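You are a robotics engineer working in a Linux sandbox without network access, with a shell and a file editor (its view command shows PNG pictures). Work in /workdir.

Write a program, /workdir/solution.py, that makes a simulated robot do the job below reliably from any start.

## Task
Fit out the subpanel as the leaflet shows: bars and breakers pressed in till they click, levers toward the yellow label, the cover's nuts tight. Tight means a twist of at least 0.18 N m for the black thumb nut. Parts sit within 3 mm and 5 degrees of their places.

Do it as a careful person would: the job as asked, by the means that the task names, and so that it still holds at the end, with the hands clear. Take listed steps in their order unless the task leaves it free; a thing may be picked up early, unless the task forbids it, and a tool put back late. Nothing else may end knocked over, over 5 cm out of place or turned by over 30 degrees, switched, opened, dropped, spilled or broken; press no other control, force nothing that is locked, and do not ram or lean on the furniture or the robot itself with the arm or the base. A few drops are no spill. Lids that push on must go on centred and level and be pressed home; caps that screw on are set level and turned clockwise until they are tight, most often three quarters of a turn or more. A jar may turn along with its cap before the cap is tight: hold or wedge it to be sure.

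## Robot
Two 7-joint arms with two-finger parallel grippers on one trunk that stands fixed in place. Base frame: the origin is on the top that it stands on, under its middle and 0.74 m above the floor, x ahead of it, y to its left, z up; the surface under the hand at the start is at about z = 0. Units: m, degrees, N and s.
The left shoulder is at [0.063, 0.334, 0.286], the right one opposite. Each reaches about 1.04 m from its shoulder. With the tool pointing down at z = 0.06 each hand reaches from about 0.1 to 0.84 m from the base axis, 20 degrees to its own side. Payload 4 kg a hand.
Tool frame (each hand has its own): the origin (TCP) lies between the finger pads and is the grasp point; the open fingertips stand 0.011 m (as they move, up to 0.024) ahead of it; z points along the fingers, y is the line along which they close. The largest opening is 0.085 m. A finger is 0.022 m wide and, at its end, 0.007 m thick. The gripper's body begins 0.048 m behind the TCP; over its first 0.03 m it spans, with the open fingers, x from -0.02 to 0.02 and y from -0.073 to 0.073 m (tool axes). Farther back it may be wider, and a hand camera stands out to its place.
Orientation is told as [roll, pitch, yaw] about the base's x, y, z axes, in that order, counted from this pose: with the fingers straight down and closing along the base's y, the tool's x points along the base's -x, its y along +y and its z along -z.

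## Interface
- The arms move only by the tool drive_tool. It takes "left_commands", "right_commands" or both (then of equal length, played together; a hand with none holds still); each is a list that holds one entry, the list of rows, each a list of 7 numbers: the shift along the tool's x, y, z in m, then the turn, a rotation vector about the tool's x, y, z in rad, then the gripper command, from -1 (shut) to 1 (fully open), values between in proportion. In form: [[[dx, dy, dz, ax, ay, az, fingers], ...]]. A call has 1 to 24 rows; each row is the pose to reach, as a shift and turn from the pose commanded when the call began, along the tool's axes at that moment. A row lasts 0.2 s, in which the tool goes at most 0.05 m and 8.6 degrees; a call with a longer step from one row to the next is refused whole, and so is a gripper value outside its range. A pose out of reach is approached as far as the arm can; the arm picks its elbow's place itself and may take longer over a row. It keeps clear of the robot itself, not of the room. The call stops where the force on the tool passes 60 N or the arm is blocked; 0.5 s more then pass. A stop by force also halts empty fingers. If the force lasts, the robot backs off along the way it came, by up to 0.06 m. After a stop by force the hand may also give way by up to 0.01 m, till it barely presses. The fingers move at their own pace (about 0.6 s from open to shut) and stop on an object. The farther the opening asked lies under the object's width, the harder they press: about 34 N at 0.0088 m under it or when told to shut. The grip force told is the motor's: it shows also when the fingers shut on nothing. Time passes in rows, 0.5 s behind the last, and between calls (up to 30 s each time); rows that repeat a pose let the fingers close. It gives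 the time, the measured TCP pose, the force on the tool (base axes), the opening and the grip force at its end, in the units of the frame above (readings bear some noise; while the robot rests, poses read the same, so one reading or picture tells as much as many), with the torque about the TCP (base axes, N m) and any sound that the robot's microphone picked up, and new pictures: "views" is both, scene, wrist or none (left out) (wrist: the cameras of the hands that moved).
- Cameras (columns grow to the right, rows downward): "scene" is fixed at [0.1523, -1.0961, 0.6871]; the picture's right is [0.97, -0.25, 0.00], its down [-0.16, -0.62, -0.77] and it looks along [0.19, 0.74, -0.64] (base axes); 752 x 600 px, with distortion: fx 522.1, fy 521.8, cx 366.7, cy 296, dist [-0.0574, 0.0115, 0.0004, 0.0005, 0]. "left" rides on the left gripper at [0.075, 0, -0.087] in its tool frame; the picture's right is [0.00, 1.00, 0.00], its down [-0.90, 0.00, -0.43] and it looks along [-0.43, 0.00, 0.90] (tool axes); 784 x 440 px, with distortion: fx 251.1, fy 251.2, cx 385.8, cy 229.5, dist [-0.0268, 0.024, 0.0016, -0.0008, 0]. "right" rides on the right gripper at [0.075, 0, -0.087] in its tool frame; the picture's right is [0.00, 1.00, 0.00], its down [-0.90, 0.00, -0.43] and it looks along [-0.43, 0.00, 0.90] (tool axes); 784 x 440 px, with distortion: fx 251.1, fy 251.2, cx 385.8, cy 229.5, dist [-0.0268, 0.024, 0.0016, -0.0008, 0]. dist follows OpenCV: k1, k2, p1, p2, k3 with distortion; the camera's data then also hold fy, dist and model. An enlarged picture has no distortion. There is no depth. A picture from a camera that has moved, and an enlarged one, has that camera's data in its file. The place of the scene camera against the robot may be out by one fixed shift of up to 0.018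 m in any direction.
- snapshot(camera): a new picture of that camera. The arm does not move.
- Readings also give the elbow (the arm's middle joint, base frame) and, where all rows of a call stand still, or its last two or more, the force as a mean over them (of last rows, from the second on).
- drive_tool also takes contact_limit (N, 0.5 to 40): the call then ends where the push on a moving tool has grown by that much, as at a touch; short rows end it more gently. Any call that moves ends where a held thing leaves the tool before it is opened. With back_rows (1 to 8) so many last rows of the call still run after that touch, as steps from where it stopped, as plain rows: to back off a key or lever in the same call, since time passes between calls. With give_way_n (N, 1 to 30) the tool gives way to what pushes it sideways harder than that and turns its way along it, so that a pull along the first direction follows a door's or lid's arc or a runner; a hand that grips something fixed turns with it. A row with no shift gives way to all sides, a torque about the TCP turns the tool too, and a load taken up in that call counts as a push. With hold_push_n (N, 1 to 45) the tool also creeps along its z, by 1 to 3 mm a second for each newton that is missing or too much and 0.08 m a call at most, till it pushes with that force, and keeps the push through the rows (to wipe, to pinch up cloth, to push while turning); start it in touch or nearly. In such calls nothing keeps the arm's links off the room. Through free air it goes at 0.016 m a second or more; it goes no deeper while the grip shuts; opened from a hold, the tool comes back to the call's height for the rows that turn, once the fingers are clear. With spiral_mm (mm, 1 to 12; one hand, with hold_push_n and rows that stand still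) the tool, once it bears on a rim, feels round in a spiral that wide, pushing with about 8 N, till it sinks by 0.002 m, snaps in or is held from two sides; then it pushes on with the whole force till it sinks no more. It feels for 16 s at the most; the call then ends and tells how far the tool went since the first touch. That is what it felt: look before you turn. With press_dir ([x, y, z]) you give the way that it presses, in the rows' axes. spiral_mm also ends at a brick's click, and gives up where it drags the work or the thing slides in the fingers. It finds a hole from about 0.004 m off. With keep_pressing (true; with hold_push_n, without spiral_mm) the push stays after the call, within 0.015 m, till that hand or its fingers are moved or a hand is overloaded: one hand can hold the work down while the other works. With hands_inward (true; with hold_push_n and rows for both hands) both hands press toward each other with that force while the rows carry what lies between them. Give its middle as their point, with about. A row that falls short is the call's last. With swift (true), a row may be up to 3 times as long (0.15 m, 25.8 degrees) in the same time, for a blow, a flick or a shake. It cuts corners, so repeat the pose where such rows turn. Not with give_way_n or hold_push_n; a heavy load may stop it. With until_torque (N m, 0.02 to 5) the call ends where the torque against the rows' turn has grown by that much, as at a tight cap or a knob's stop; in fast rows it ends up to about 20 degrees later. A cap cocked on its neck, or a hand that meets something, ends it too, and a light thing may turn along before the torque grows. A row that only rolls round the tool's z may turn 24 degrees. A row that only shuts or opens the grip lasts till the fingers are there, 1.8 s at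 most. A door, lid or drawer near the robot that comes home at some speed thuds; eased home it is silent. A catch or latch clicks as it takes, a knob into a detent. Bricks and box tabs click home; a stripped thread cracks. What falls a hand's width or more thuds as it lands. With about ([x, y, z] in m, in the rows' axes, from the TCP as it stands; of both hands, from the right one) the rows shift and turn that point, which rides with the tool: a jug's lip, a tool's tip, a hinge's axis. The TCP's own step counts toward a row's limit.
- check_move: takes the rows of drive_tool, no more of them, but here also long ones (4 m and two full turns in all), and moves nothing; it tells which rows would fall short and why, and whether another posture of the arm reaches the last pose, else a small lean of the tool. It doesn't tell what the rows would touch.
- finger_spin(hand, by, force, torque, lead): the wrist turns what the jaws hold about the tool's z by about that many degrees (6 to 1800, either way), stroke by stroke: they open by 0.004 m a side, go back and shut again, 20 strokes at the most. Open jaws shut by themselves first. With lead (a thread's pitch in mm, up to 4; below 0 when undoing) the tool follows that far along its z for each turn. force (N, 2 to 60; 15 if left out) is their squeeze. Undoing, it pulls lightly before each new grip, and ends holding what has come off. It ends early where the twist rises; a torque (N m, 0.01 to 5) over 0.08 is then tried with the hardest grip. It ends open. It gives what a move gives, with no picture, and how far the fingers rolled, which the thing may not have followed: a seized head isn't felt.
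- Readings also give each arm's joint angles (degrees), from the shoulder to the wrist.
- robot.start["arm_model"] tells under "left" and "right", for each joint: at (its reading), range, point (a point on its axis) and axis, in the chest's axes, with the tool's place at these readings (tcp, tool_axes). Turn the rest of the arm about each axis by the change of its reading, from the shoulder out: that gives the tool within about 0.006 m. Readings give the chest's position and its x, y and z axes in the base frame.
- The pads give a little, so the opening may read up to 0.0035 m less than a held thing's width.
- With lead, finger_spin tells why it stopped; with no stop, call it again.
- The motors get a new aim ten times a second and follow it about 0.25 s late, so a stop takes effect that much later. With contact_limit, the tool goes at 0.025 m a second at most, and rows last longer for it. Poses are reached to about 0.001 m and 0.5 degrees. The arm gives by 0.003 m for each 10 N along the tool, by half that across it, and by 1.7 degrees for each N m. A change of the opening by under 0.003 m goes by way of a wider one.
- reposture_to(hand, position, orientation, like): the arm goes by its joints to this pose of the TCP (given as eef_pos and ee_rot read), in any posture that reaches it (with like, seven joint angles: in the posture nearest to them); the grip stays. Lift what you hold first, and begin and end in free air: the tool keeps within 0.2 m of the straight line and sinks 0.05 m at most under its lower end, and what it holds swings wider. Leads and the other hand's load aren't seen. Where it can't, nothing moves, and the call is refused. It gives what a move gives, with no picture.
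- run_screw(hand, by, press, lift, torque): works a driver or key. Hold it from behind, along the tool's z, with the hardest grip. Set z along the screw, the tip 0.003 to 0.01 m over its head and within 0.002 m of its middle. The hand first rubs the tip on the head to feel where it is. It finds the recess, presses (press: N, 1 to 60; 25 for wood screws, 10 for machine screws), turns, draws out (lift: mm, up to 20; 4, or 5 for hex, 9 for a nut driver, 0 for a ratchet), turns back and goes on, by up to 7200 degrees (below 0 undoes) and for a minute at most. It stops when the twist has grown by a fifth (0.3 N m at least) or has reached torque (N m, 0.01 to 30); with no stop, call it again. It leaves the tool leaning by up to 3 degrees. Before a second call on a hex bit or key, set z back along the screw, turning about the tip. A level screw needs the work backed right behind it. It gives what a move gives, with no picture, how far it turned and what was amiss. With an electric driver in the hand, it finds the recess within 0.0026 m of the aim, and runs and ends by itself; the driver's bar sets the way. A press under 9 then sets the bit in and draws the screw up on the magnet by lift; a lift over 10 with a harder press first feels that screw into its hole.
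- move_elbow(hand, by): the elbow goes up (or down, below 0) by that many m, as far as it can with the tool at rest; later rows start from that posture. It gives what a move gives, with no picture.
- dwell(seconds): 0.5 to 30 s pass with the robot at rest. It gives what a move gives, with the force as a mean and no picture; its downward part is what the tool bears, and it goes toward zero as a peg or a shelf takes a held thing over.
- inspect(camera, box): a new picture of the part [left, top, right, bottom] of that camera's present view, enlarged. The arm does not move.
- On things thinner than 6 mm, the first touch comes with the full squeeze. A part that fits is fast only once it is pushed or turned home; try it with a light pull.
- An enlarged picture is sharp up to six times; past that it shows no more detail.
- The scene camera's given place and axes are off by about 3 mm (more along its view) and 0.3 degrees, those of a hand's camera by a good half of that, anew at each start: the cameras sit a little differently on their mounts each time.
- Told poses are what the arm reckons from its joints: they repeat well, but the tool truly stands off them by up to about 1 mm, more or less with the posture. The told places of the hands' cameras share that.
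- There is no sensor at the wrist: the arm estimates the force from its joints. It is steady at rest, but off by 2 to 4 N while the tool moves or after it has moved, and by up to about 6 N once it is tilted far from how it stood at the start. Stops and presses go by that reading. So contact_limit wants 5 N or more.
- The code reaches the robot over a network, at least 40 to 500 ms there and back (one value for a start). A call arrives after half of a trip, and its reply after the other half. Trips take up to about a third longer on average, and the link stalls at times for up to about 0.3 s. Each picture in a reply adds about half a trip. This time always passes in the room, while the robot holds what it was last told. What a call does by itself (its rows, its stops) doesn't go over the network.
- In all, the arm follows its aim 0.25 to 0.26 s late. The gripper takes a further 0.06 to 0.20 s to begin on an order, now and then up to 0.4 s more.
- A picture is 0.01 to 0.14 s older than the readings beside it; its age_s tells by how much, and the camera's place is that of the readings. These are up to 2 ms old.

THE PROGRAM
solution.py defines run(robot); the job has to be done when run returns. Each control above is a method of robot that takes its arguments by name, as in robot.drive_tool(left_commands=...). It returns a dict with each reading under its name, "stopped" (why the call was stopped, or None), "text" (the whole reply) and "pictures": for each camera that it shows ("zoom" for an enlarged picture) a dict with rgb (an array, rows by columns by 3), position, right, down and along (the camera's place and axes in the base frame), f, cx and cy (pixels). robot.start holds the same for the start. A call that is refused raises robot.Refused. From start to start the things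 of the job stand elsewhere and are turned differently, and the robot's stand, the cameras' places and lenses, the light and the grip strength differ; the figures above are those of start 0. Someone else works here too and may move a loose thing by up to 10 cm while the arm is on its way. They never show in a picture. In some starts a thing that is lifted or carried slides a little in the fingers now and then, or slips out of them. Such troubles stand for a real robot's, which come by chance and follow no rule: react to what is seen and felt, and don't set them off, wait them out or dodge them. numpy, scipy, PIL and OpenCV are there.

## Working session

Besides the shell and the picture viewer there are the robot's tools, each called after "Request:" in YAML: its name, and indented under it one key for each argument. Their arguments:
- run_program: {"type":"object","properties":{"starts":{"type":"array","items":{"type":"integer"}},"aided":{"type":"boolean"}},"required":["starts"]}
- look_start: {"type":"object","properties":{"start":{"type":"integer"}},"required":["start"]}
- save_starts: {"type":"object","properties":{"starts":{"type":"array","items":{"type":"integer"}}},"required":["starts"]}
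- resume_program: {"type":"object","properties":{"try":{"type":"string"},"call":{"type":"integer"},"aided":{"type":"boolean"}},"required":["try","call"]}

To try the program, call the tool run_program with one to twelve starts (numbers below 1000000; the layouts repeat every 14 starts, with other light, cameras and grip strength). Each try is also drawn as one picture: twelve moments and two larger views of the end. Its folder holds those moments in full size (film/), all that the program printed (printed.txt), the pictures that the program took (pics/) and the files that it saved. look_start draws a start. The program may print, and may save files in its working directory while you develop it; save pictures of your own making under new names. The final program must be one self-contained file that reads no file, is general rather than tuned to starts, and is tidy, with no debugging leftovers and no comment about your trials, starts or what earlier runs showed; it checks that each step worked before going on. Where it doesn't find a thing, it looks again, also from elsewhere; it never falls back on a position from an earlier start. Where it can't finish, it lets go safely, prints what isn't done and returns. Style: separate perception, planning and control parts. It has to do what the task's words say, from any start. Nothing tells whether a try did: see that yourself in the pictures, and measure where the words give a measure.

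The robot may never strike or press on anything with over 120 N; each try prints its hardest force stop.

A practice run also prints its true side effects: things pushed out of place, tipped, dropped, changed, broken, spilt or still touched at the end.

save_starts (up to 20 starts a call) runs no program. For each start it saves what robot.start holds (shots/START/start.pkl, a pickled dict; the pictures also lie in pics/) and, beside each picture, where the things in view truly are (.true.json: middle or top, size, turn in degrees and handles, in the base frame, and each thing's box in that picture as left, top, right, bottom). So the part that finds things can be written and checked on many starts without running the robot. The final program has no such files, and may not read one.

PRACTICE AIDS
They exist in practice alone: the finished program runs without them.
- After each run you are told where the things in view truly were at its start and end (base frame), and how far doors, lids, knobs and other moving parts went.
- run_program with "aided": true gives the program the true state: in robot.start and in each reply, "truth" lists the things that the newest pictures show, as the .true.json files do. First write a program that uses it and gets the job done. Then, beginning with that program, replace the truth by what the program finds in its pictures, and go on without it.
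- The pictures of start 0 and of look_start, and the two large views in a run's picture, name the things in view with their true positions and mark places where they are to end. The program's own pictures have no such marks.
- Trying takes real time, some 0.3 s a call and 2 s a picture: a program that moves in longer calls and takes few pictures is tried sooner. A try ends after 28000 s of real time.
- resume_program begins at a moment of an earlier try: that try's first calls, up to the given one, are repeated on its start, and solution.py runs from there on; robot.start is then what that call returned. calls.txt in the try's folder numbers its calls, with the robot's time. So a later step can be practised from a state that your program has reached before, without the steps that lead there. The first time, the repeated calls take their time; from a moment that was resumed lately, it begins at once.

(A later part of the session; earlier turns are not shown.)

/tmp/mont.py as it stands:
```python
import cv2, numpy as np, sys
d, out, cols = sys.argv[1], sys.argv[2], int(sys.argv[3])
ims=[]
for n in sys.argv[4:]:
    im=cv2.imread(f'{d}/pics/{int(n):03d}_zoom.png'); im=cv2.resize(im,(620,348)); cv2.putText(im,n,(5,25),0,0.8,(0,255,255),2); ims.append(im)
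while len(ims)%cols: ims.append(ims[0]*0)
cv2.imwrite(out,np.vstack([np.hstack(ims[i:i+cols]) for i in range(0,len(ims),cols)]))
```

Request:
run_program:
  starts: [103,104,105,106,107]

```text
start 103: the program ran to its end; ended at 1170 s after 605 calls; force stops 0; side effects: none; picture: runs/046_start103/film.png
truly, at the start (base frame, m): subpanel housing middle [0.368, 0.219, 0.044], turned -82.0 degrees; cable grommet middle [0.105, 0.418, 0.015], turned 146.0 degrees; subpanel cover middle [0.287, -0.226, 0.015], turned -3.0 degrees; green double breaker middle [0.33, 0.478, 0.037], turned -90.0 degrees; red breaker middle [0.312, 0.543, 0.037], turned 86.0 degrees; yellow breaker middle [0.431, 0.482, 0.037], turned -121.0 degrees; blue breaker middle [0.101, 0.513, 0.033], turned 177.0 degrees; red breaker middle [0.322, 0.724, 0.033], turned 122.0 degrees; blue breaker middle [0.547, 0.49, 0.033], turned 23.0 degrees; yellow breaker middle [0.425, 0.566, 0.037], turned -90.0 degrees; white neutral bar middle [0.183, -0.028, 0.012], turned 14.0 degrees; green ground bar middle [0.247, 0.54, 0.016], turned -90.0 degrees; black thumb nut middle [0.43, 0.611, 0.015], turned -141.0 degrees; black thumb nut middle [0.128, 0.68, 0.011], turned 132.0 degrees; subpanel leaflet middle [0.628, 0.198, 0.133], turned -88.0 degrees; cream breaker tray middle [0.325, 0.54, 0.007], turned -90.0 degrees
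truly, at the end (base frame, m): subpanel housing middle [0.368, 0.219, 0.044], turned -81.0 degrees; cable grommet middle [0.391, 0.069, 0.056], turned 99.0 degrees; cable grommet middle [0.345, 0.37, 0.056], turned 99.0 degrees; subpanel cover middle [0.368, 0.22, 0.083], turned 99.0 degrees; green double breaker middle [0.357, 0.295, 0.063], turned -81.0 degrees; red breaker middle [0.374, 0.182, 0.063], turned -81.0 degrees; yellow breaker middle [0.382, 0.132, 0.063], turned -81.0 degrees; blue breaker middle [0.378, 0.157, 0.063], turned -81.0 degrees; red breaker middle [0.363, 0.257, 0.063], turned -81.0 degrees; blue breaker middle [0.37, 0.207, 0.063], turned -81.0 degrees; yellow breaker middle [0.366, 0.232, 0.063], turned -81.0 degrees; green ground bar middle [0.303, 0.209, 0.044], turned -81.0 degrees; black thumb nut middle [0.275, 0.341, 0.085], turned 149.0 degrees; black thumb nut middle [0.462, 0.098, 0.085], turned -136.0 degrees; cream breaker tray middle [0.325, 0.54, 0.007], turned -90.0 degrees
The subpanel is fitted out.

start 104: the program ran to its end; ended at 1156 s after 592 calls; force stops 0; side effects: none; picture: runs/046_start104/film.png
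truly, at the start (base frame, m): subpanel housing middle [0.43, 0.174, 0.044], turned -85.0 degrees; cable grommet middle [0.482, 0.674, 0.015], turned -144.0 degrees; cable grommet middle [0.258, 0.075, 0.015], turned -116.0 degrees; subpanel cover middle [0.338, -0.271, 0.015], turned 11.0 degrees; green double breaker middle [0.38, 0.428, 0.037], turned -90.0 degrees; red breaker middle [0.475, 0.568, 0.037], turned -90.0 degrees; yellow breaker middle [0.475, 0.464, 0.037], turned -90.0 degrees; blue breaker middle [0.237, 0.687, 0.033], turned -160.0 degrees; red breaker middle [0.304, 0.455, 0.037], turned 179.0 degrees; blue breaker middle [0.475, 0.412, 0.037], turned -90.0 degrees; yellow breaker middle [0.419, 0.678, 0.033], turned 180.0 degrees; white neutral bar middle [0.455, -0.056, 0.012], turned 156.0 degrees; green ground bar middle [0.165, 0.371, 0.012], turned 80.0 degrees; black thumb nut middle [0.203, 0.215, 0.011], turned -22.0 degrees; black thumb nut middle [0.23, 0.333, 0.011], turned -176.0 degrees; cream breaker tray middle [0.375, 0.49, 0.007], turned -90.0 degrees
truly, at the end (base frame, m): subpanel housing middle [0.43, 0.174, 0.044], turned -85.0 degrees; cable grommet middle [0.416, 0.326, 0.056], turned 95.0 degrees; cable grommet middle [0.444, 0.021, 0.056], turned -85.0 degrees; subpanel cover middle [0.43, 0.175, 0.083], turned 96.0 degrees; green double breaker middle [0.423, 0.25, 0.063], turned -85.0 degrees; red breaker middle [0.426, 0.212, 0.063], turned -85.0 degrees; yellow breaker middle [0.429, 0.187, 0.063], turned -85.0 degrees; blue breaker middle [0.436, 0.111, 0.063], turned -85.0 degrees; red breaker middle [0.433, 0.136, 0.063], turned -85.0 degrees; blue breaker middle [0.431, 0.161, 0.063], turned -85.0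 degrees; yellow breaker middle [0.438, 0.085, 0.063], turned -84.0 degrees; black thumb nut middle [0.516, 0.047, 0.085], turned -77.0 degrees; black thumb nut middle [0.344, 0.3, 0.085], turned 129.0 degrees; cream breaker tray middle [0.375, 0.49, 0.007], turned -90.0 degrees
thumb nut: it is not tight yet
The subpanel is fitted out.

start 105: the program ran to its end; ended at 1352 s after 652 calls; force stops 0; side effects: none; picture: runs/046_start105/film.png
truly, at the start (base frame, m): subpanel housing middle [0.328, 0.125, 0.044], turned -169.0 degrees; cable grommet middle [0.175, 0.592, 0.015], turned 19.0 degrees; cable grommet middle [0.157, 0.337, 0.015], turned 112.0 degrees; subpanel cover middle [0.323, -0.266, 0.015], turned -7.0 degrees; green double breaker middle [0.142, 0.519, 0.033], turned 76.0 degrees; red breaker middle [0.277, 0.66, 0.033], turned 94.0 degrees; yellow breaker middle [0.288, 0.565, 0.037], turned 117.0 degrees; blue breaker middle [0.406, 0.536, 0.037], turned 5.0 degrees; red breaker middle [0.439, 0.707, 0.033], turned -147.0 degrees; blue breaker middle [0.475, 0.412, 0.037], turned -90.0 degrees; yellow breaker middle [0.466, 0.533, 0.037], turned 162.0 degrees; white neutral bar middle [0.445, -0.092, 0.012], turned -178.0 degrees; green ground bar middle [0.335, 0.461, 0.016], turned -8.0 degrees; black thumb nut middle [0.24, 0.448, 0.016], turned -134.0 degrees; black thumb nut middle [0.137, 0.441, 0.011], turned -26.0 degrees; subpanel leaflet middle [0.659, 0.124, 0.133], turned -82.0 degrees
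truly, at the end (base frame, m): subpanel housing middle [0.328, 0.126, 0.044], turned -169.0 degrees; cable grommet middle [0.479, 0.154, 0.056], turned 11.0 degrees; cable grommet middle [0.179, 0.096, 0.056], turned -169.0 degrees; subpanel cover middle [0.329, 0.126, 0.083], turned 11.0 degrees; green double breaker middle [0.403, 0.14, 0.063], turned -169.0 degrees; red breaker middle [0.291, 0.118, 0.063], turned -169.0 degrees; yellow breaker middle [0.241, 0.109, 0.063], turned -169.0 degrees; blue breaker middle [0.266, 0.114, 0.063], turned -169.0 degrees; red breaker middle [0.366, 0.133, 0.063], turned -169.0 degrees; yellow breaker middle [0.341, 0.128, 0.063], turned -169.0 degrees; white neutral bar middle [0.341, 0.061, 0.044], turned -169.0 degrees; green ground bar middle [0.316, 0.19, 0.044], turned 11.0 degrees; black thumb nut middle [0.211, 0.028, 0.085], turned -17.0 degrees; black thumb nut middle [0.446, 0.224, 0.085], turned -72.0 degrees; cream breaker tray middle [0.375, 0.49, 0.007], turned -90.0 degrees
thumb nut: it lies otherwise than it seemed
The subpanel is fitted out.

start 106: the program ran to its end; ended at 1371 s after 670 calls; force stops 0; side effects: none; picture: runs/046_start106/film.png
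truly, at the start (base frame, m): subpanel housing middle [0.302, 0.15, 0.044], turned 0.0 degrees; cable grommet middle [0.229, 0.645, 0.015], turned 60.0 degrees; cable grommet middle [0.28, 0.574, 0.019], turned 126.0 degrees; subpanel cover middle [0.368, -0.228, 0.015], turned 10.0 degrees; green double breaker middle [0.397, 0.418, 0.037], turned -87.0 degrees; red breaker middle [0.54, 0.296, 0.033], turned 6.0 degrees; yellow breaker middle [0.49, 0.458, 0.037], turned -87.0 degrees; blue breaker middle [0.391, 0.552, 0.037], turned -87.0 degrees; red breaker middle [0.158, 0.365, 0.033], turned 123.0 degrees; blue breaker middle [0.493, 0.406, 0.037], turned -87.0 degrees; yellow breaker middle [0.491, 0.564, 0.037], turned -48.0 degrees; white neutral bar middle [0.226, -0.014, 0.012], turned -149.0 degrees; green ground bar middle [0.396, 0.673, 0.012], turned 153.0 degrees; black thumb nut middle [0.313, 0.504, 0.015], turned -56.0 degrees; black thumb nut middle [0.099, 0.474, 0.011], turned -76.0 degrees; subpanel leaflet middle [0.679, 0.107, 0.133], turned -91.0 degrees
truly, at the end (base frame, m): subpanel housing middle [0.301, 0.151, 0.044], turned 0.0 degrees; cable grommet middle [0.454, 0.153, 0.056], turned 0.0 degrees; cable grommet middle [0.148, 0.15, 0.056], turned 1.0 degrees; subpanel cover middle [0.302, 0.151, 0.083], turned 0.0 degrees; green double breaker middle [0.225, 0.151, 0.063], turned 1.0 degrees; red breaker middle [0.263, 0.151, 0.063], turned 0.0 degrees; yellow breaker middle [0.39, 0.152, 0.063], turned 1.0 degrees; blue breaker middle [0.365, 0.152, 0.063], turned 1.0 degrees; red breaker middle [0.339, 0.152, 0.063], turned 0.0 degrees; blue breaker middle [0.314, 0.152, 0.063], turned 0.0 degrees; yellow breaker middle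 [0.289, 0.151, 0.063], turned 0.0 degrees; green ground bar middle [0.302, 0.085, 0.044], turned 0.0 degrees; black thumb nut middle [0.168, 0.077, 0.085], turned -168.0 degrees; black thumb nut middle [0.435, 0.226, 0.085], turned -138.0 degrees; cream breaker tray middle [0.389, 0.48, 0.007], turned -87.0 degrees
red breaker: it slipped out of the fingers
thumb nut: it is not where it was
The subpanel is fitted out.

start 107: the program ran to its end; ended at 1306 s after 636 calls; force stops 0; side effects: none; picture: runs/046_start107/film.png
truly, at the start (base frame, m): subpanel housing middle [0.392, 0.17, 0.044], turned -87.0 degrees; cable grommet middle [0.504, 0.659, 0.015], turned 67.0 degrees; cable grommet middle [0.235, 0.437, 0.019], turned -26.0 degrees; subpanel cover middle [0.352, -0.254, 0.015], turned 12.0 degrees; green double breaker middle [0.131, 0.48, 0.033], turned 55.0 degrees; red breaker middle [0.475, 0.568, 0.037], turned -90.0 degrees; yellow breaker middle [0.462, 0.437, 0.037], turned -152.0 degrees; blue breaker middle [0.324, 0.561, 0.037], turned 161.0 degrees; red breaker middle [0.108, 0.583, 0.033], turned -43.0 degrees; blue breaker middle [0.176, 0.197, 0.033], turned 16.0 degrees; yellow breaker middle [0.361, 0.702, 0.033], turned -55.0 degrees; white neutral bar middle [0.489, -0.077, 0.012], turned -177.0 degrees; green ground bar middle [0.37, 0.462, 0.016], turned 150.0 degrees; black thumb nut middle [0.444, 0.659, 0.011], turned 71.0 degrees; black thumb nut middle [0.139, 0.328, 0.011], turned 54.0 degrees; cream breaker tray middle [0.375, 0.49, 0.007], turned -90.0 degrees
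truly, at the end (base frame, m): subpanel housing middle [0.392, 0.17, 0.044], turned -87.0 degrees; cable grommet middle [0.383, 0.322, 0.056], turned -86.0 degrees; cable grommet middle [0.402, 0.017, 0.056], turned -87.0 degrees; subpanel cover middle [0.392, 0.171, 0.083], turned 94.0 degrees; green double breaker middle [0.387, 0.246, 0.063], turned -87.0 degrees; red breaker middle [0.39, 0.208, 0.063], turned -87.0 degrees; yellow breaker middle [0.397, 0.081, 0.063], turned -86.0 degrees; blue breaker middle [0.393, 0.157, 0.063], turned -87.0 degrees; red breaker middle [0.394, 0.132, 0.063], turned -87.0 degrees; blue breaker middle [0.396, 0.106, 0.063], turned -87.0 degrees; yellow breaker middle [0.391, 0.182, 0.063], turned -87.0 degrees; white neutral bar middle [0.458, 0.174, 0.044], turned -87.0 degrees; green ground bar middle [0.326, 0.166, 0.044], turned 93.0 degrees; black thumb nut middle [0.31, 0.299, 0.085], turned 14.0 degrees; black thumb nut middle [0.474, 0.04, 0.085], turned -3.0 degrees; cream breaker tray middle [0.375, 0.49, 0.007], turned -90.0 degrees
green breaker: the hand met something on its way down
green breaker: it is not where it was
The subpanel is fitted out.
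```

View /workdir/runs/046_start106/film.png

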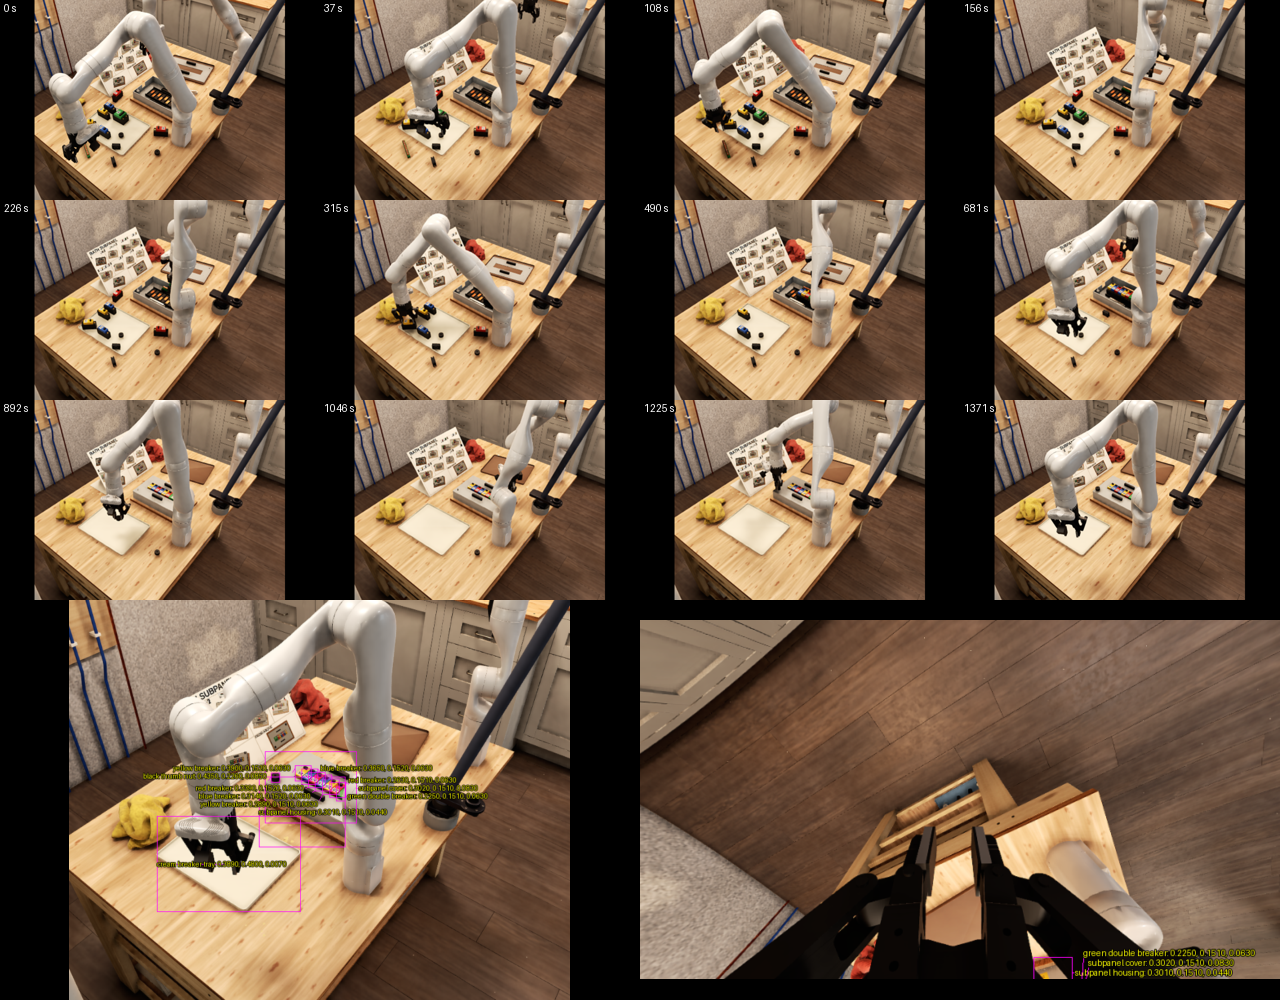

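```bash
cd /workdir; for s in 103 104 105 106 107; do echo $s $(ls runs/046_start$s/pics | grep png | wc -l) $(ls runs/046_start$s/pics | grep png | tail -1); done; ls runs/046_start105/pics | tail -8; ls runs/046_start105/film; cat dev/mont.py
```

```text
103 93 656_zoom.png
104 91 644_zoom.png
105 98 708_zoom.png
106 102 725_zoom.png
107 99 690_zoom.png
627_zoom.json
627_zoom.png
632_zoom.json
632_zoom.png
642_zoom.json
642_zoom.png
708_zoom.json
708_zoom.png
00_0s.png
01_37s.png
02_103s.png
03_164s.png
04_233s.png
05_325s.png
06_452s.png
07_625s.png
08_824s.png
09_1014s.png
10_1202s.png
11_1352s.png
import sys, cv2, numpy as np
def mont(files, out, cols=2, size=(784, 443)):
    ims = []
    for f in files:
        im = cv2.imread(f) if isinstance(f, str) else f
        s = min(size[0] / im.shape[1], size[1] / im.shape[0])
        im = cv2.resize(im, None, fx=s, fy=s, interpolation=cv2.INTER_AREA) if abs(s - 1) > 0.01 else im[:size[1], :size[0]]
        c = np.zeros((size[1], size[0], 3), np.uint8); c[:im.shape[0], :im.shape[1]] = im[:size[1], :size[0]]
        if isinstance(f, str): cv2.putText(c, f.split('/')[-1][:-4], (3, 14), 0, 0.5, (255, 0, 255), 1)
        ims.append(c)
    while len(ims) % cols: ims.append(np.zeros_like(ims[0]))
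    cv2.imwrite(out, np.vstack([np.hstack(ims[i:i + cols]) for i in range(0, len(ims), cols)]))
if __name__ == '__main__':
    cols = int(sys.argv[2]); w = 1568 // cols
    mont(sys.argv[3:], sys.argv[1], cols, (min(w, 784), min(w, 784) * 443 // 784))
```

```bash
cd /workdir; f=""; for s in 103 104 105 106 107; do f="$f runs/046_start$s/pics/$(ls runs/046_start$s/pics | grep png | tail -1)"; done; python3 dev/mont.py /tmp/m.png 2 $f runs/046_start105/film/11_1352s.png
```

```text
(no output)
```

View /tmp/m.png

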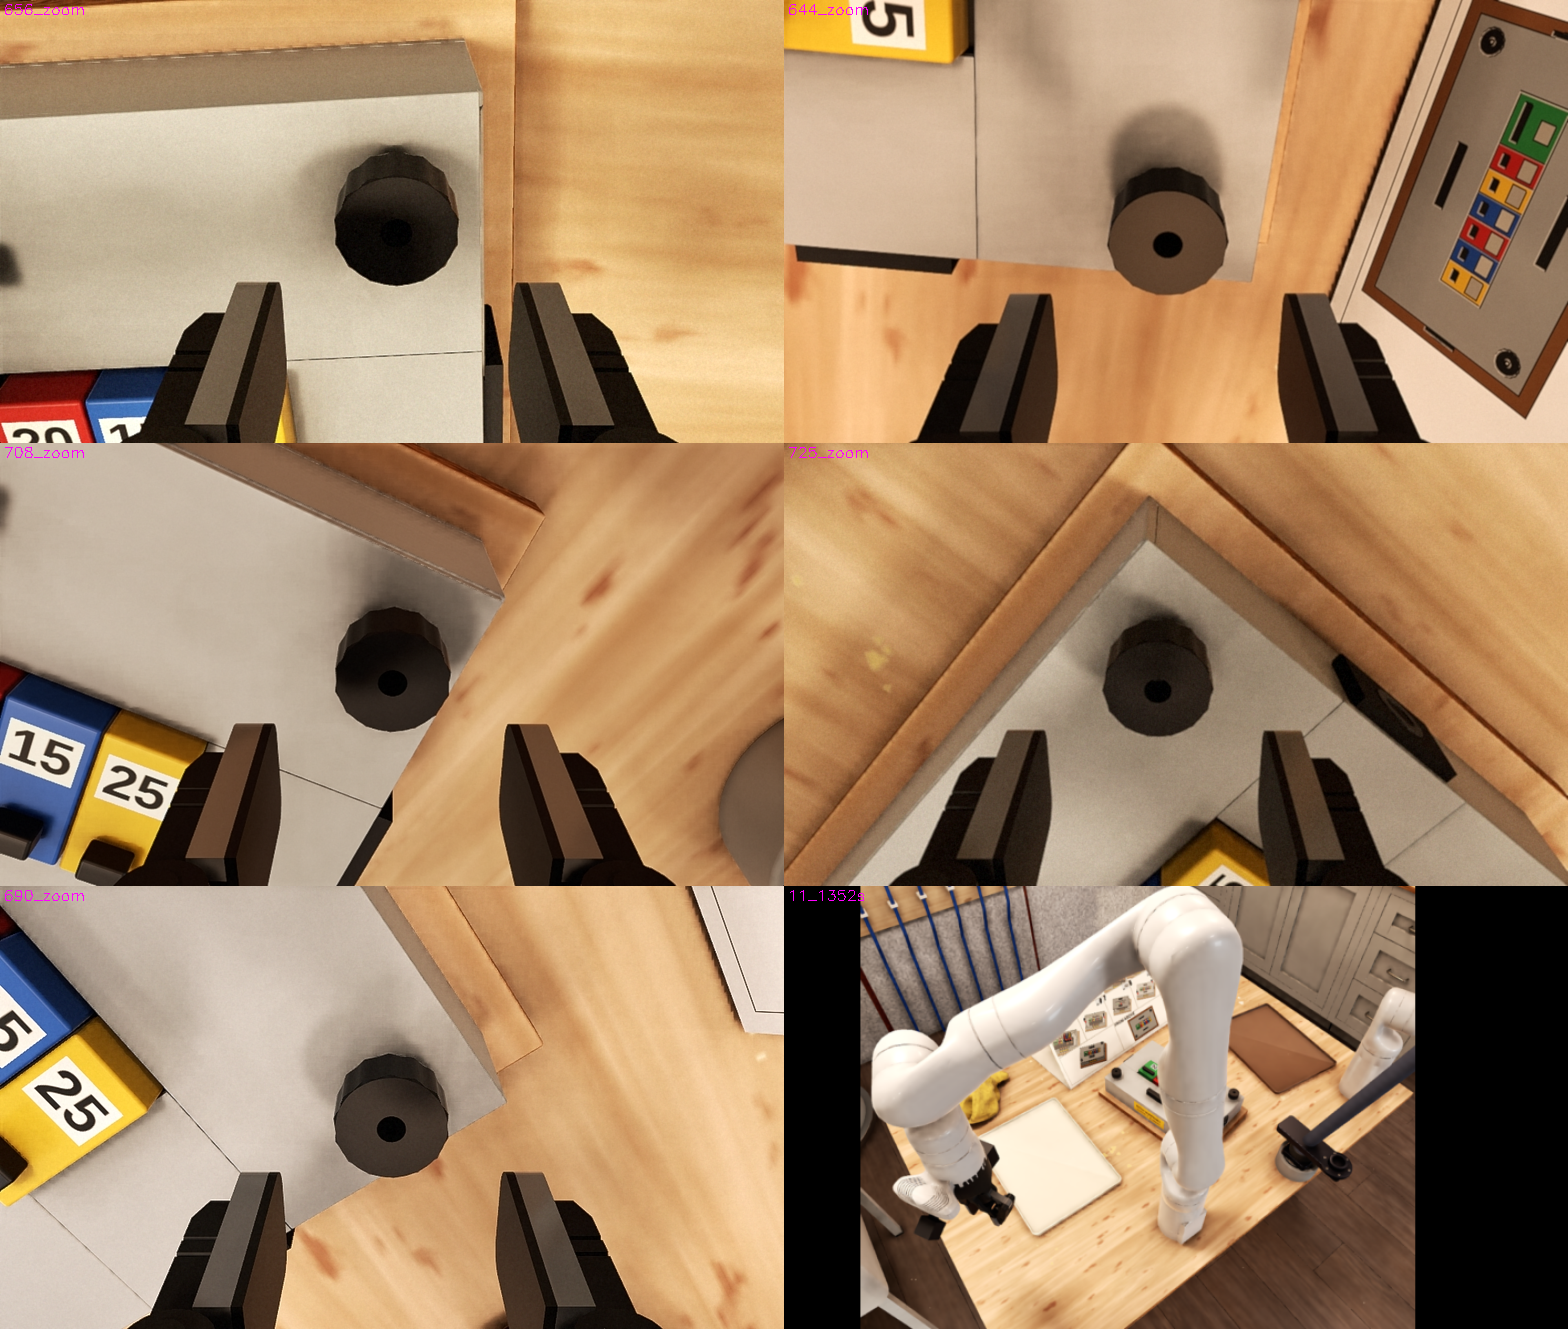

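```bash
cd /workdir; python3 dev/mont.py /tmp/m.png 4 $(ls runs/046_start105/pics/*.png | tail -28)
```

```text
(no output)
```

View /tmp/m.png

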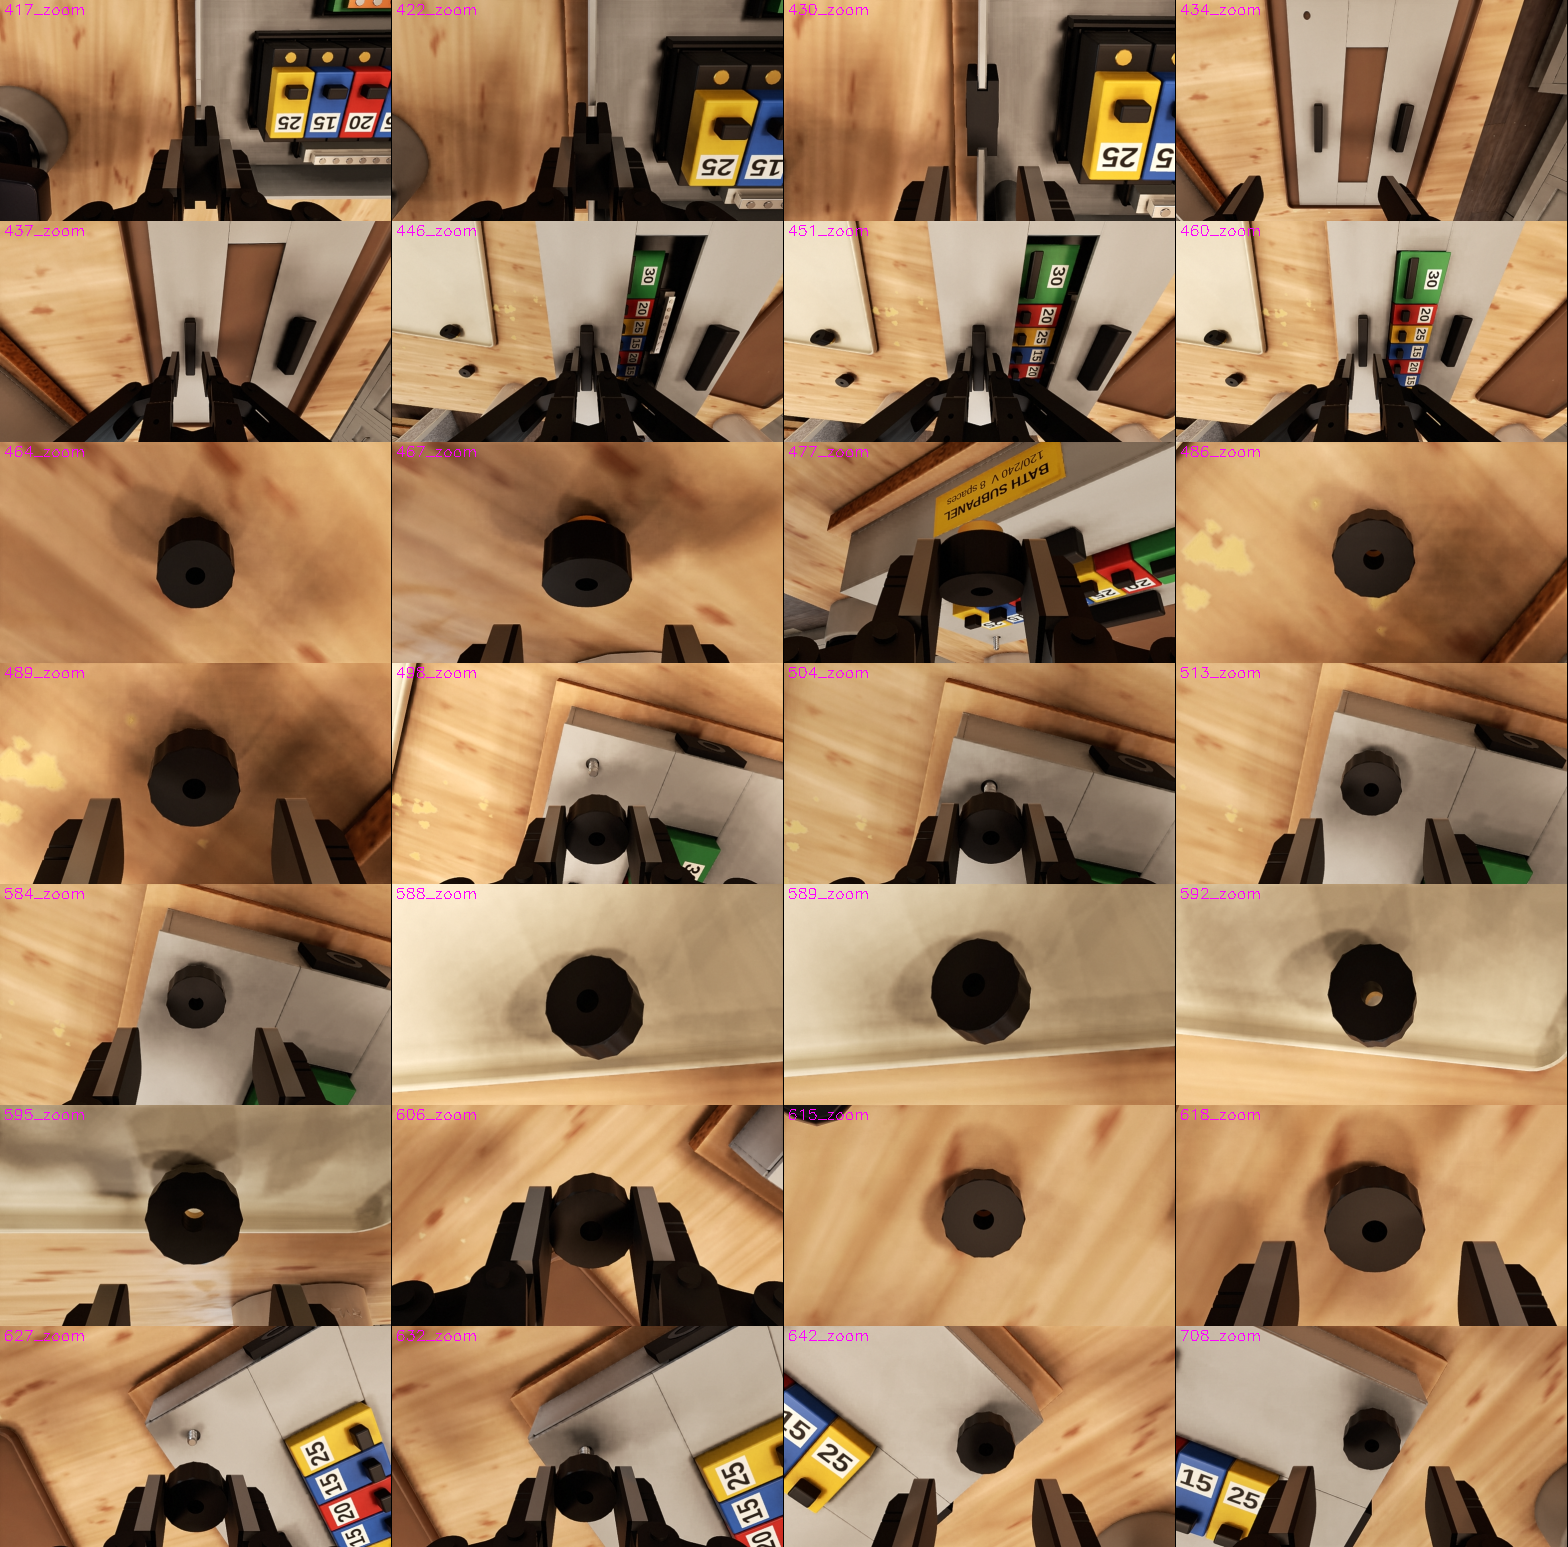

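Request:
run_program:
  starts: [108,109,111,112,113]

```text
start 108: the program ran to its end; ended at 1183 s after 566 calls; force stops 0; side effects: none; picture: runs/047_start108/film.png
truly, at the start (base frame, m): subpanel housing middle [0.388, -0.295, 0.044], turned 94.0 degrees; cable grommet middle [0.186, -0.09, 0.015], turned -15.0 degrees; cable grommet middle [0.153, -0.013, 0.015], turned 28.0 degrees; subpanel cover middle [0.387, -0.62, 0.015], turned -3.0 degrees; green double breaker middle [0.38, 0.028, 0.037], turned -90.0 degrees; red breaker middle [0.266, 0.291, 0.033], turned -136.0 degrees; yellow breaker middle [0.473, -0.072, 0.033], turned 93.0 degrees; blue breaker middle [0.396, 0.303, 0.033], turned -73.0 degrees; red breaker middle [0.371, 0.14, 0.037], turned 133.0 degrees; blue breaker middle [0.493, 0.183, 0.037], turned -71.0 degrees; yellow breaker middle [0.475, 0.116, 0.037], turned -90.0 degrees; white neutral bar middle [0.387, -0.62, 0.016], turned -3.0 degrees; green ground bar middle [0.297, 0.09, 0.016], turned -90.0 degrees; black thumb nut middle [0.154, 0.088, 0.011], turned 174.0 degrees; black thumb nut middle [0.157, -0.166, 0.011], turned 3.0 degrees; brown cover tray middle [0.387, -0.62, 0.007], turned -93.0 degrees
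truly, at the end (base frame, m): subpanel housing middle [0.389, -0.295, 0.044], turned 94.0 degrees; cable grommet middle [0.378, -0.142, 0.056], turned -86.0 degrees; cable grommet middle [0.401, -0.447, 0.056], turned -86.0 degrees; subpanel cover middle [0.389, -0.296, 0.083], turned 94.0 degrees; green double breaker middle [0.395, -0.371, 0.063], turned 95.0 degrees; red breaker middle [0.386, -0.257, 0.063], turned 94.0 degrees; yellow breaker middle [0.39, -0.307, 0.063], turned 94.0 degrees; blue breaker middle [0.385, -0.231, 0.063], turned 94.0 degrees; red breaker middle [0.392, -0.333, 0.063], turned 95.0 degrees; blue breaker middle [0.388, -0.282, 0.063], turned 94.0 degrees; yellow breaker middle [0.383, -0.206, 0.063], turned 94.0 degrees; white neutral bar middle [0.324, -0.3, 0.044], turned 94.0 degrees; green ground bar middle [0.455, -0.29, 0.044], turned -86.0 degrees; black thumb nut middle [0.473, -0.423, 0.085], turned 124.0 degrees; black thumb nut middle [0.305, -0.167, 0.085], turned -17.0 degrees; brown cover tray middle [0.387, -0.62, 0.007], turned -93.0 degrees
The subpanel is fitted out.

start 109: the program ran to its end; ended at 1424 s after 662 calls; force stops 0; side effects: none; picture: runs/047_start109/film.png
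truly, at the start (base frame, m): subpanel housing middle [0.324, 0.161, 0.044], turned -6.0 degrees; cable grommet middle [0.218, 0.643, 0.015], turned -29.0 degrees; cable grommet middle [0.295, 0.342, 0.015], turned -32.0 degrees; subpanel cover middle [0.373, -0.264, 0.015], turned 9.0 degrees; green double breaker middle [0.376, 0.708, 0.033], turned -179.0 degrees; red breaker middle [0.462, 0.71, 0.033], turned 51.0 degrees; yellow breaker middle [0.374, 0.429, 0.037], turned -104.0 degrees; blue breaker middle [0.492, 0.538, 0.037], turned 44.0 degrees; red breaker middle [0.175, 0.411, 0.033], turned 128.0 degrees; blue breaker middle [0.475, 0.412, 0.037], turned -90.0 degrees; yellow breaker middle [0.134, 0.669, 0.033], turned 143.0 degrees; white neutral bar middle [0.209, -0.064, 0.012], turned 164.0 degrees; green ground bar middle [0.338, 0.512, 0.016], turned 174.0 degrees; black thumb nut middle [0.186, 0.482, 0.011], turned -19.0 degrees; black thumb nut middle [0.149, 0.338, 0.011], turned 32.0 degrees; subpanel leaflet middle [0.673, 0.124, 0.133], turned -86.0 degrees
truly, at the end (base frame, m): subpanel housing middle [0.324, 0.162, 0.044], turned -6.0 degrees; cable grommet middle [0.476, 0.146, 0.056], turned 174.0 degrees; cable grommet middle [0.172, 0.178, 0.056], turned -6.0 degrees; subpanel cover middle [0.324, 0.161, 0.083], turned 174.0 degrees; green double breaker middle [0.248, 0.17, 0.063], turned -6.0 degrees; red breaker middle [0.286, 0.166, 0.063], turned -6.0 degrees; yellow breaker middle [0.412, 0.153, 0.063], turned -6.0 degrees; blue breaker middle [0.336, 0.161, 0.063], turned -6.0 degrees; red breaker middle [0.362, 0.158, 0.063], turned -6.0 degrees; blue breaker middle [0.387, 0.155, 0.063], turned -7.0 degrees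; yellow breaker middle [0.311, 0.164, 0.063], turned -6.0 degrees; green ground bar middle [0.317, 0.097, 0.044], turned 174.0 degrees; black thumb nut middle [0.465, 0.221, 0.085], turned -69.0 degrees; black thumb nut middle [0.182, 0.103, 0.085], turned -31.0 degrees; cream breaker tray middle [0.375, 0.49, 0.007], turned -90.0 degrees
thumb nut: it is not where it was
thumb nut: it is not tight yet
The subpanel is fitted out.

start 111: the program ran to its end; ended at 692 s after 390 calls; force stops 0; side effects: none; picture: runs/047_start111/film.png
truly, at the start (base frame, m): subpanel housing middle [0.241, -0.029, 0.044], turned -87.0 degrees; cable grommet middle [0.438, 0.293, 0.019], turned -56.0 degrees; cable grommet middle [0.332, 0.451, 0.019], turned 174.0 degrees; subpanel cover middle [0.338, -0.374, 0.015], turned 6.0 degrees; green double breaker middle [0.488, 0.088, 0.033], turned -5.0 degrees; red breaker middle [0.459, 0.473, 0.037], turned -111.0 degrees; yellow breaker middle [0.412, 0.556, 0.033], turned -158.0 degrees; blue breaker middle [0.139, 0.254, 0.033], turned 8.0 degrees; red breaker middle [0.27, 0.575, 0.033], turned -86.0 degrees; blue breaker middle [0.527, 0.551, 0.033], turned -44.0 degrees; yellow breaker middle [0.44, 0.181, 0.033], turned 148.0 degrees; white neutral bar middle [0.338, -0.374, 0.016], turned 6.0 degrees; green ground bar middle [0.157, 0.425, 0.012], turned -8.0 degrees; black thumb nut middle [0.341, 0.352, 0.015], turned -55.0 degrees; black thumb nut middle [0.501, 0.172, 0.011], turned 88.0 degrees; cream breaker tray middle [0.375, 0.39, 0.007], turned -90.0 degrees
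truly, at the end (base frame, m): subpanel housing middle [0.241, -0.029, 0.044], turned -87.0 degrees; cable grommet middle [0.438, 0.293, 0.019], turned -56.0 degrees; cable grommet middle [0.332, 0.451, 0.019], turned 174.0 degrees; subpanel cover middle [0.338, -0.374, 0.015], turned 6.0 degrees; green double breaker middle [0.236, 0.048, 0.063], turned -86.0 degrees; red breaker middle [0.239, 0.01, 0.063], turned -87.0 degrees; yellow breaker middle [0.24, -0.016, 0.063], turned -87.0 degrees; blue breaker middle [0.139, 0.254, 0.033], turned 8.0 degrees; red breaker middle [0.243, -0.067, 0.063], turned -86.0 degrees; blue breaker middle [0.242, -0.041, 0.063], turned -87.0 degrees; yellow breaker middle [0.44, 0.181, 0.033], turned 148.0 degrees; white neutral bar middle [0.307, -0.025, 0.044], turned 93.0 degrees; green ground bar middle [0.175, -0.032, 0.044], turned -87.0 degrees; black thumb nut middle [0.341, 0.352, 0.015], turned -55.0 degrees; black thumb nut middle [0.501, 0.172, 0.011], turned 88.0 degrees
green bar: it is not where it was
blue breaker: reposture_to was refused: it found no way there; nothing moved
blue breaker: reposture_to was refused: it found no way there; nothing moved
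blue breaker: reposture_to was refused: it found no way there; nothing moved
blue breaker: reposture_to was refused: it found no way there; nothing moved
blue breaker: reposture_to was refused: it found no way there; nothing moved
blue breaker: reposture_to was refused: it found no way there; nothing moved
blue breaker: reposture_to was refused: it found no way there; nothing moved
blue breaker: reposture_to was refused: it found no way there; nothing moved
blue breaker: reposture_to was refused: it found no way there; nothing moved
blue breaker: reposture_to was refused: it found no way there; nothing moved
blue breaker: reposture_to was refused: it found no way there; nothing moved
blue breaker: reposture_to was refused: it found no way there; nothing moved
blue breaker: reposture_to was refused: it found no way there; nothing moved
blue breaker: reposture_to was refused: it found no way there; nothing moved
blue breaker: reposture_to was refused: it found no way there; nothing moved
blue breaker: reposture_to was refused: it found no way there; nothing moved
blue breaker: reposture_to was refused: it found no way there; nothing moved
blue breaker: reposture_to was refused: it found no way there; nothing moved
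blue breaker: reposture_to was refused: it found no way there; nothing moved
blue breaker: reposture_to was refused: it found no way there; nothing moved
Stopped: the blue breaker could not be fitted. Not done: blue breaker, yellow breaker, grommet, grommet, cover, thumb nut, thumb nut.

start 112: the program ran to its end; ended at 1128 s after 568 calls; force stops 0; side effects: none; picture: runs/047_start112/film.png
truly, at the start (base frame, m): subpanel housing middle [0.356, -0.306, 0.044], turned -72.0 degrees; cable grommet middle [0.24, 0.183, 0.019], turned 121.0 degrees; cable grommet middle [0.18, 0.05, 0.015], turned -41.0 degrees; subpanel cover middle [0.369, -0.667, 0.015], turned 4.0 degrees; green double breaker middle [0.24, 0.271, 0.033], turned -37.0 degrees; red breaker middle [0.405, 0.271, 0.033], turned -39.0 degrees; yellow breaker middle [0.381, 0.122, 0.037], turned 25.0 degrees; blue breaker middle [0.483, 0.18, 0.037], turned 93.0 degrees; red breaker middle [0.146, -0.014, 0.033], turned 68.0 degrees; blue breaker middle [0.456, 0.034, 0.037], turned 32.0 degrees; yellow breaker middle [0.437, -0.057, 0.033], turned -94.0 degrees; white neutral bar middle [0.369, -0.667, 0.016], turned 4.0 degrees; green ground bar middle [0.322, 0.014, 0.016], turned 1.0 degrees; black thumb nut middle [0.158, 0.127, 0.011], turned 18.0 degrees; black thumb nut middle [0.317, 0.059, 0.015], turned 120.0 degrees; brown cover tray middle [0.369, -0.667, 0.007], turned -86.0 degrees
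truly, at the end (base frame, m): subpanel housing middle [0.357, -0.305, 0.044], turned -72.0 degrees; cable grommet middle [0.311, -0.159, 0.056], turned 108.0 degrees; cable grommet middle [0.405, -0.451, 0.056], turned -73.0 degrees; subpanel cover middle [0.357, -0.305, 0.083], turned 108.0 degrees; green double breaker middle [0.334, -0.232, 0.063], turned -72.0 degrees; red breaker middle [0.345, -0.269, 0.063], turned -72.0 degrees; yellow breaker middle [0.384, -0.39, 0.063], turned -72.0 degrees; blue breaker middle [0.377, -0.365, 0.063], turned -72.0 degrees; red breaker middle [0.369, -0.341, 0.063], turned -72.0 degrees; blue breaker middle [0.361, -0.317, 0.063], turned -73.0 degrees; yellow breaker middle [0.353, -0.293, 0.063], turned -72.0 degrees; green ground bar middle [0.294, -0.325, 0.044], turned -72.0 degrees; black thumb nut middle [0.469, -0.41, 0.085], turned -55.0 degrees; black thumb nut middle [0.246, -0.2, 0.085], turned 64.0 degrees; brown cover tray middle [0.369, -0.667, 0.007], turned -86.0 degrees
The subpanel is fitted out.

start 113: the program ran to its end; ended at 1159 s after 563 calls; force stops 0; side effects: none; picture: runs/047_start113/film.png
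truly, at the start (base frame, m): subpanel housing middle [0.363, 0.107, 0.044], turned -7.0 degrees; cable grommet middle [0.378, 0.476, 0.019], turned -155.0 degrees; cable grommet middle [0.474, 0.293, 0.015], turned 34.0 degrees; subpanel cover middle [0.365, -0.26, 0.015], turned -8.0 degrees; green double breaker middle [0.335, 0.294, 0.033], turned -64.0 degrees; red breaker middle [0.361, 0.66, 0.033], turned 175.0 degrees; yellow breaker middle [0.533, 0.293, 0.033], turned -176.0 degrees; blue breaker middle [0.224, 0.308, 0.033], turned -53.0 degrees; red breaker middle [0.467, 0.672, 0.033], turned -89.0 degrees; blue breaker middle [0.498, 0.553, 0.037], turned -97.0 degrees; yellow breaker middle [0.486, 0.511, 0.037], turned -89.0 degrees; white neutral bar middle [0.365, -0.26, 0.016], turned -8.0 degrees; green ground bar middle [0.194, 0.583, 0.012], turned -67.0 degrees; black thumb nut middle [0.267, 0.688, 0.011], turned -15.0 degrees; black thumb nut middle [0.536, 0.424, 0.015], turned -47.0 degrees; subpanel leaflet middle [0.678, 0.111, 0.133], turned -91.0 degrees
truly, at the end (base frame, m): subpanel housing middle [0.363, 0.108, 0.044], turned -7.0 degrees; cable grommet middle [0.515, 0.09, 0.056], turned 174.0 degrees; cable grommet middle [0.211, 0.127, 0.056], turned -7.0 degrees; subpanel cover middle [0.362, 0.108, 0.083], turned -7.0 degrees; green double breaker middle [0.288, 0.117, 0.063], turned -7.0 degrees; red breaker middle [0.325, 0.113, 0.063], turned -7.0 degrees; yellow breaker middle [0.451, 0.098, 0.063], turned -7.0 degrees; blue breaker middle [0.426, 0.101, 0.063], turned -6.0 degrees; red breaker middle [0.401, 0.104, 0.063], turned -7.0 degrees; blue breaker middle [0.376, 0.107, 0.063], turned -7.0 degrees;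 yellow breaker middle [0.351, 0.11, 0.063], turned -7.0 degrees; green ground bar middle [0.355, 0.043, 0.044], turned 173.0 degrees; black thumb nut middle [0.505, 0.166, 0.085], turned -76.0 degrees; black thumb nut middle [0.221, 0.05, 0.085], turned -120.0 degrees; cream breaker tray middle [0.387, 0.483, 0.007], turned -89.0 degrees
white bar: it lies otherwise than it seemed
The subpanel is fitted out.
```

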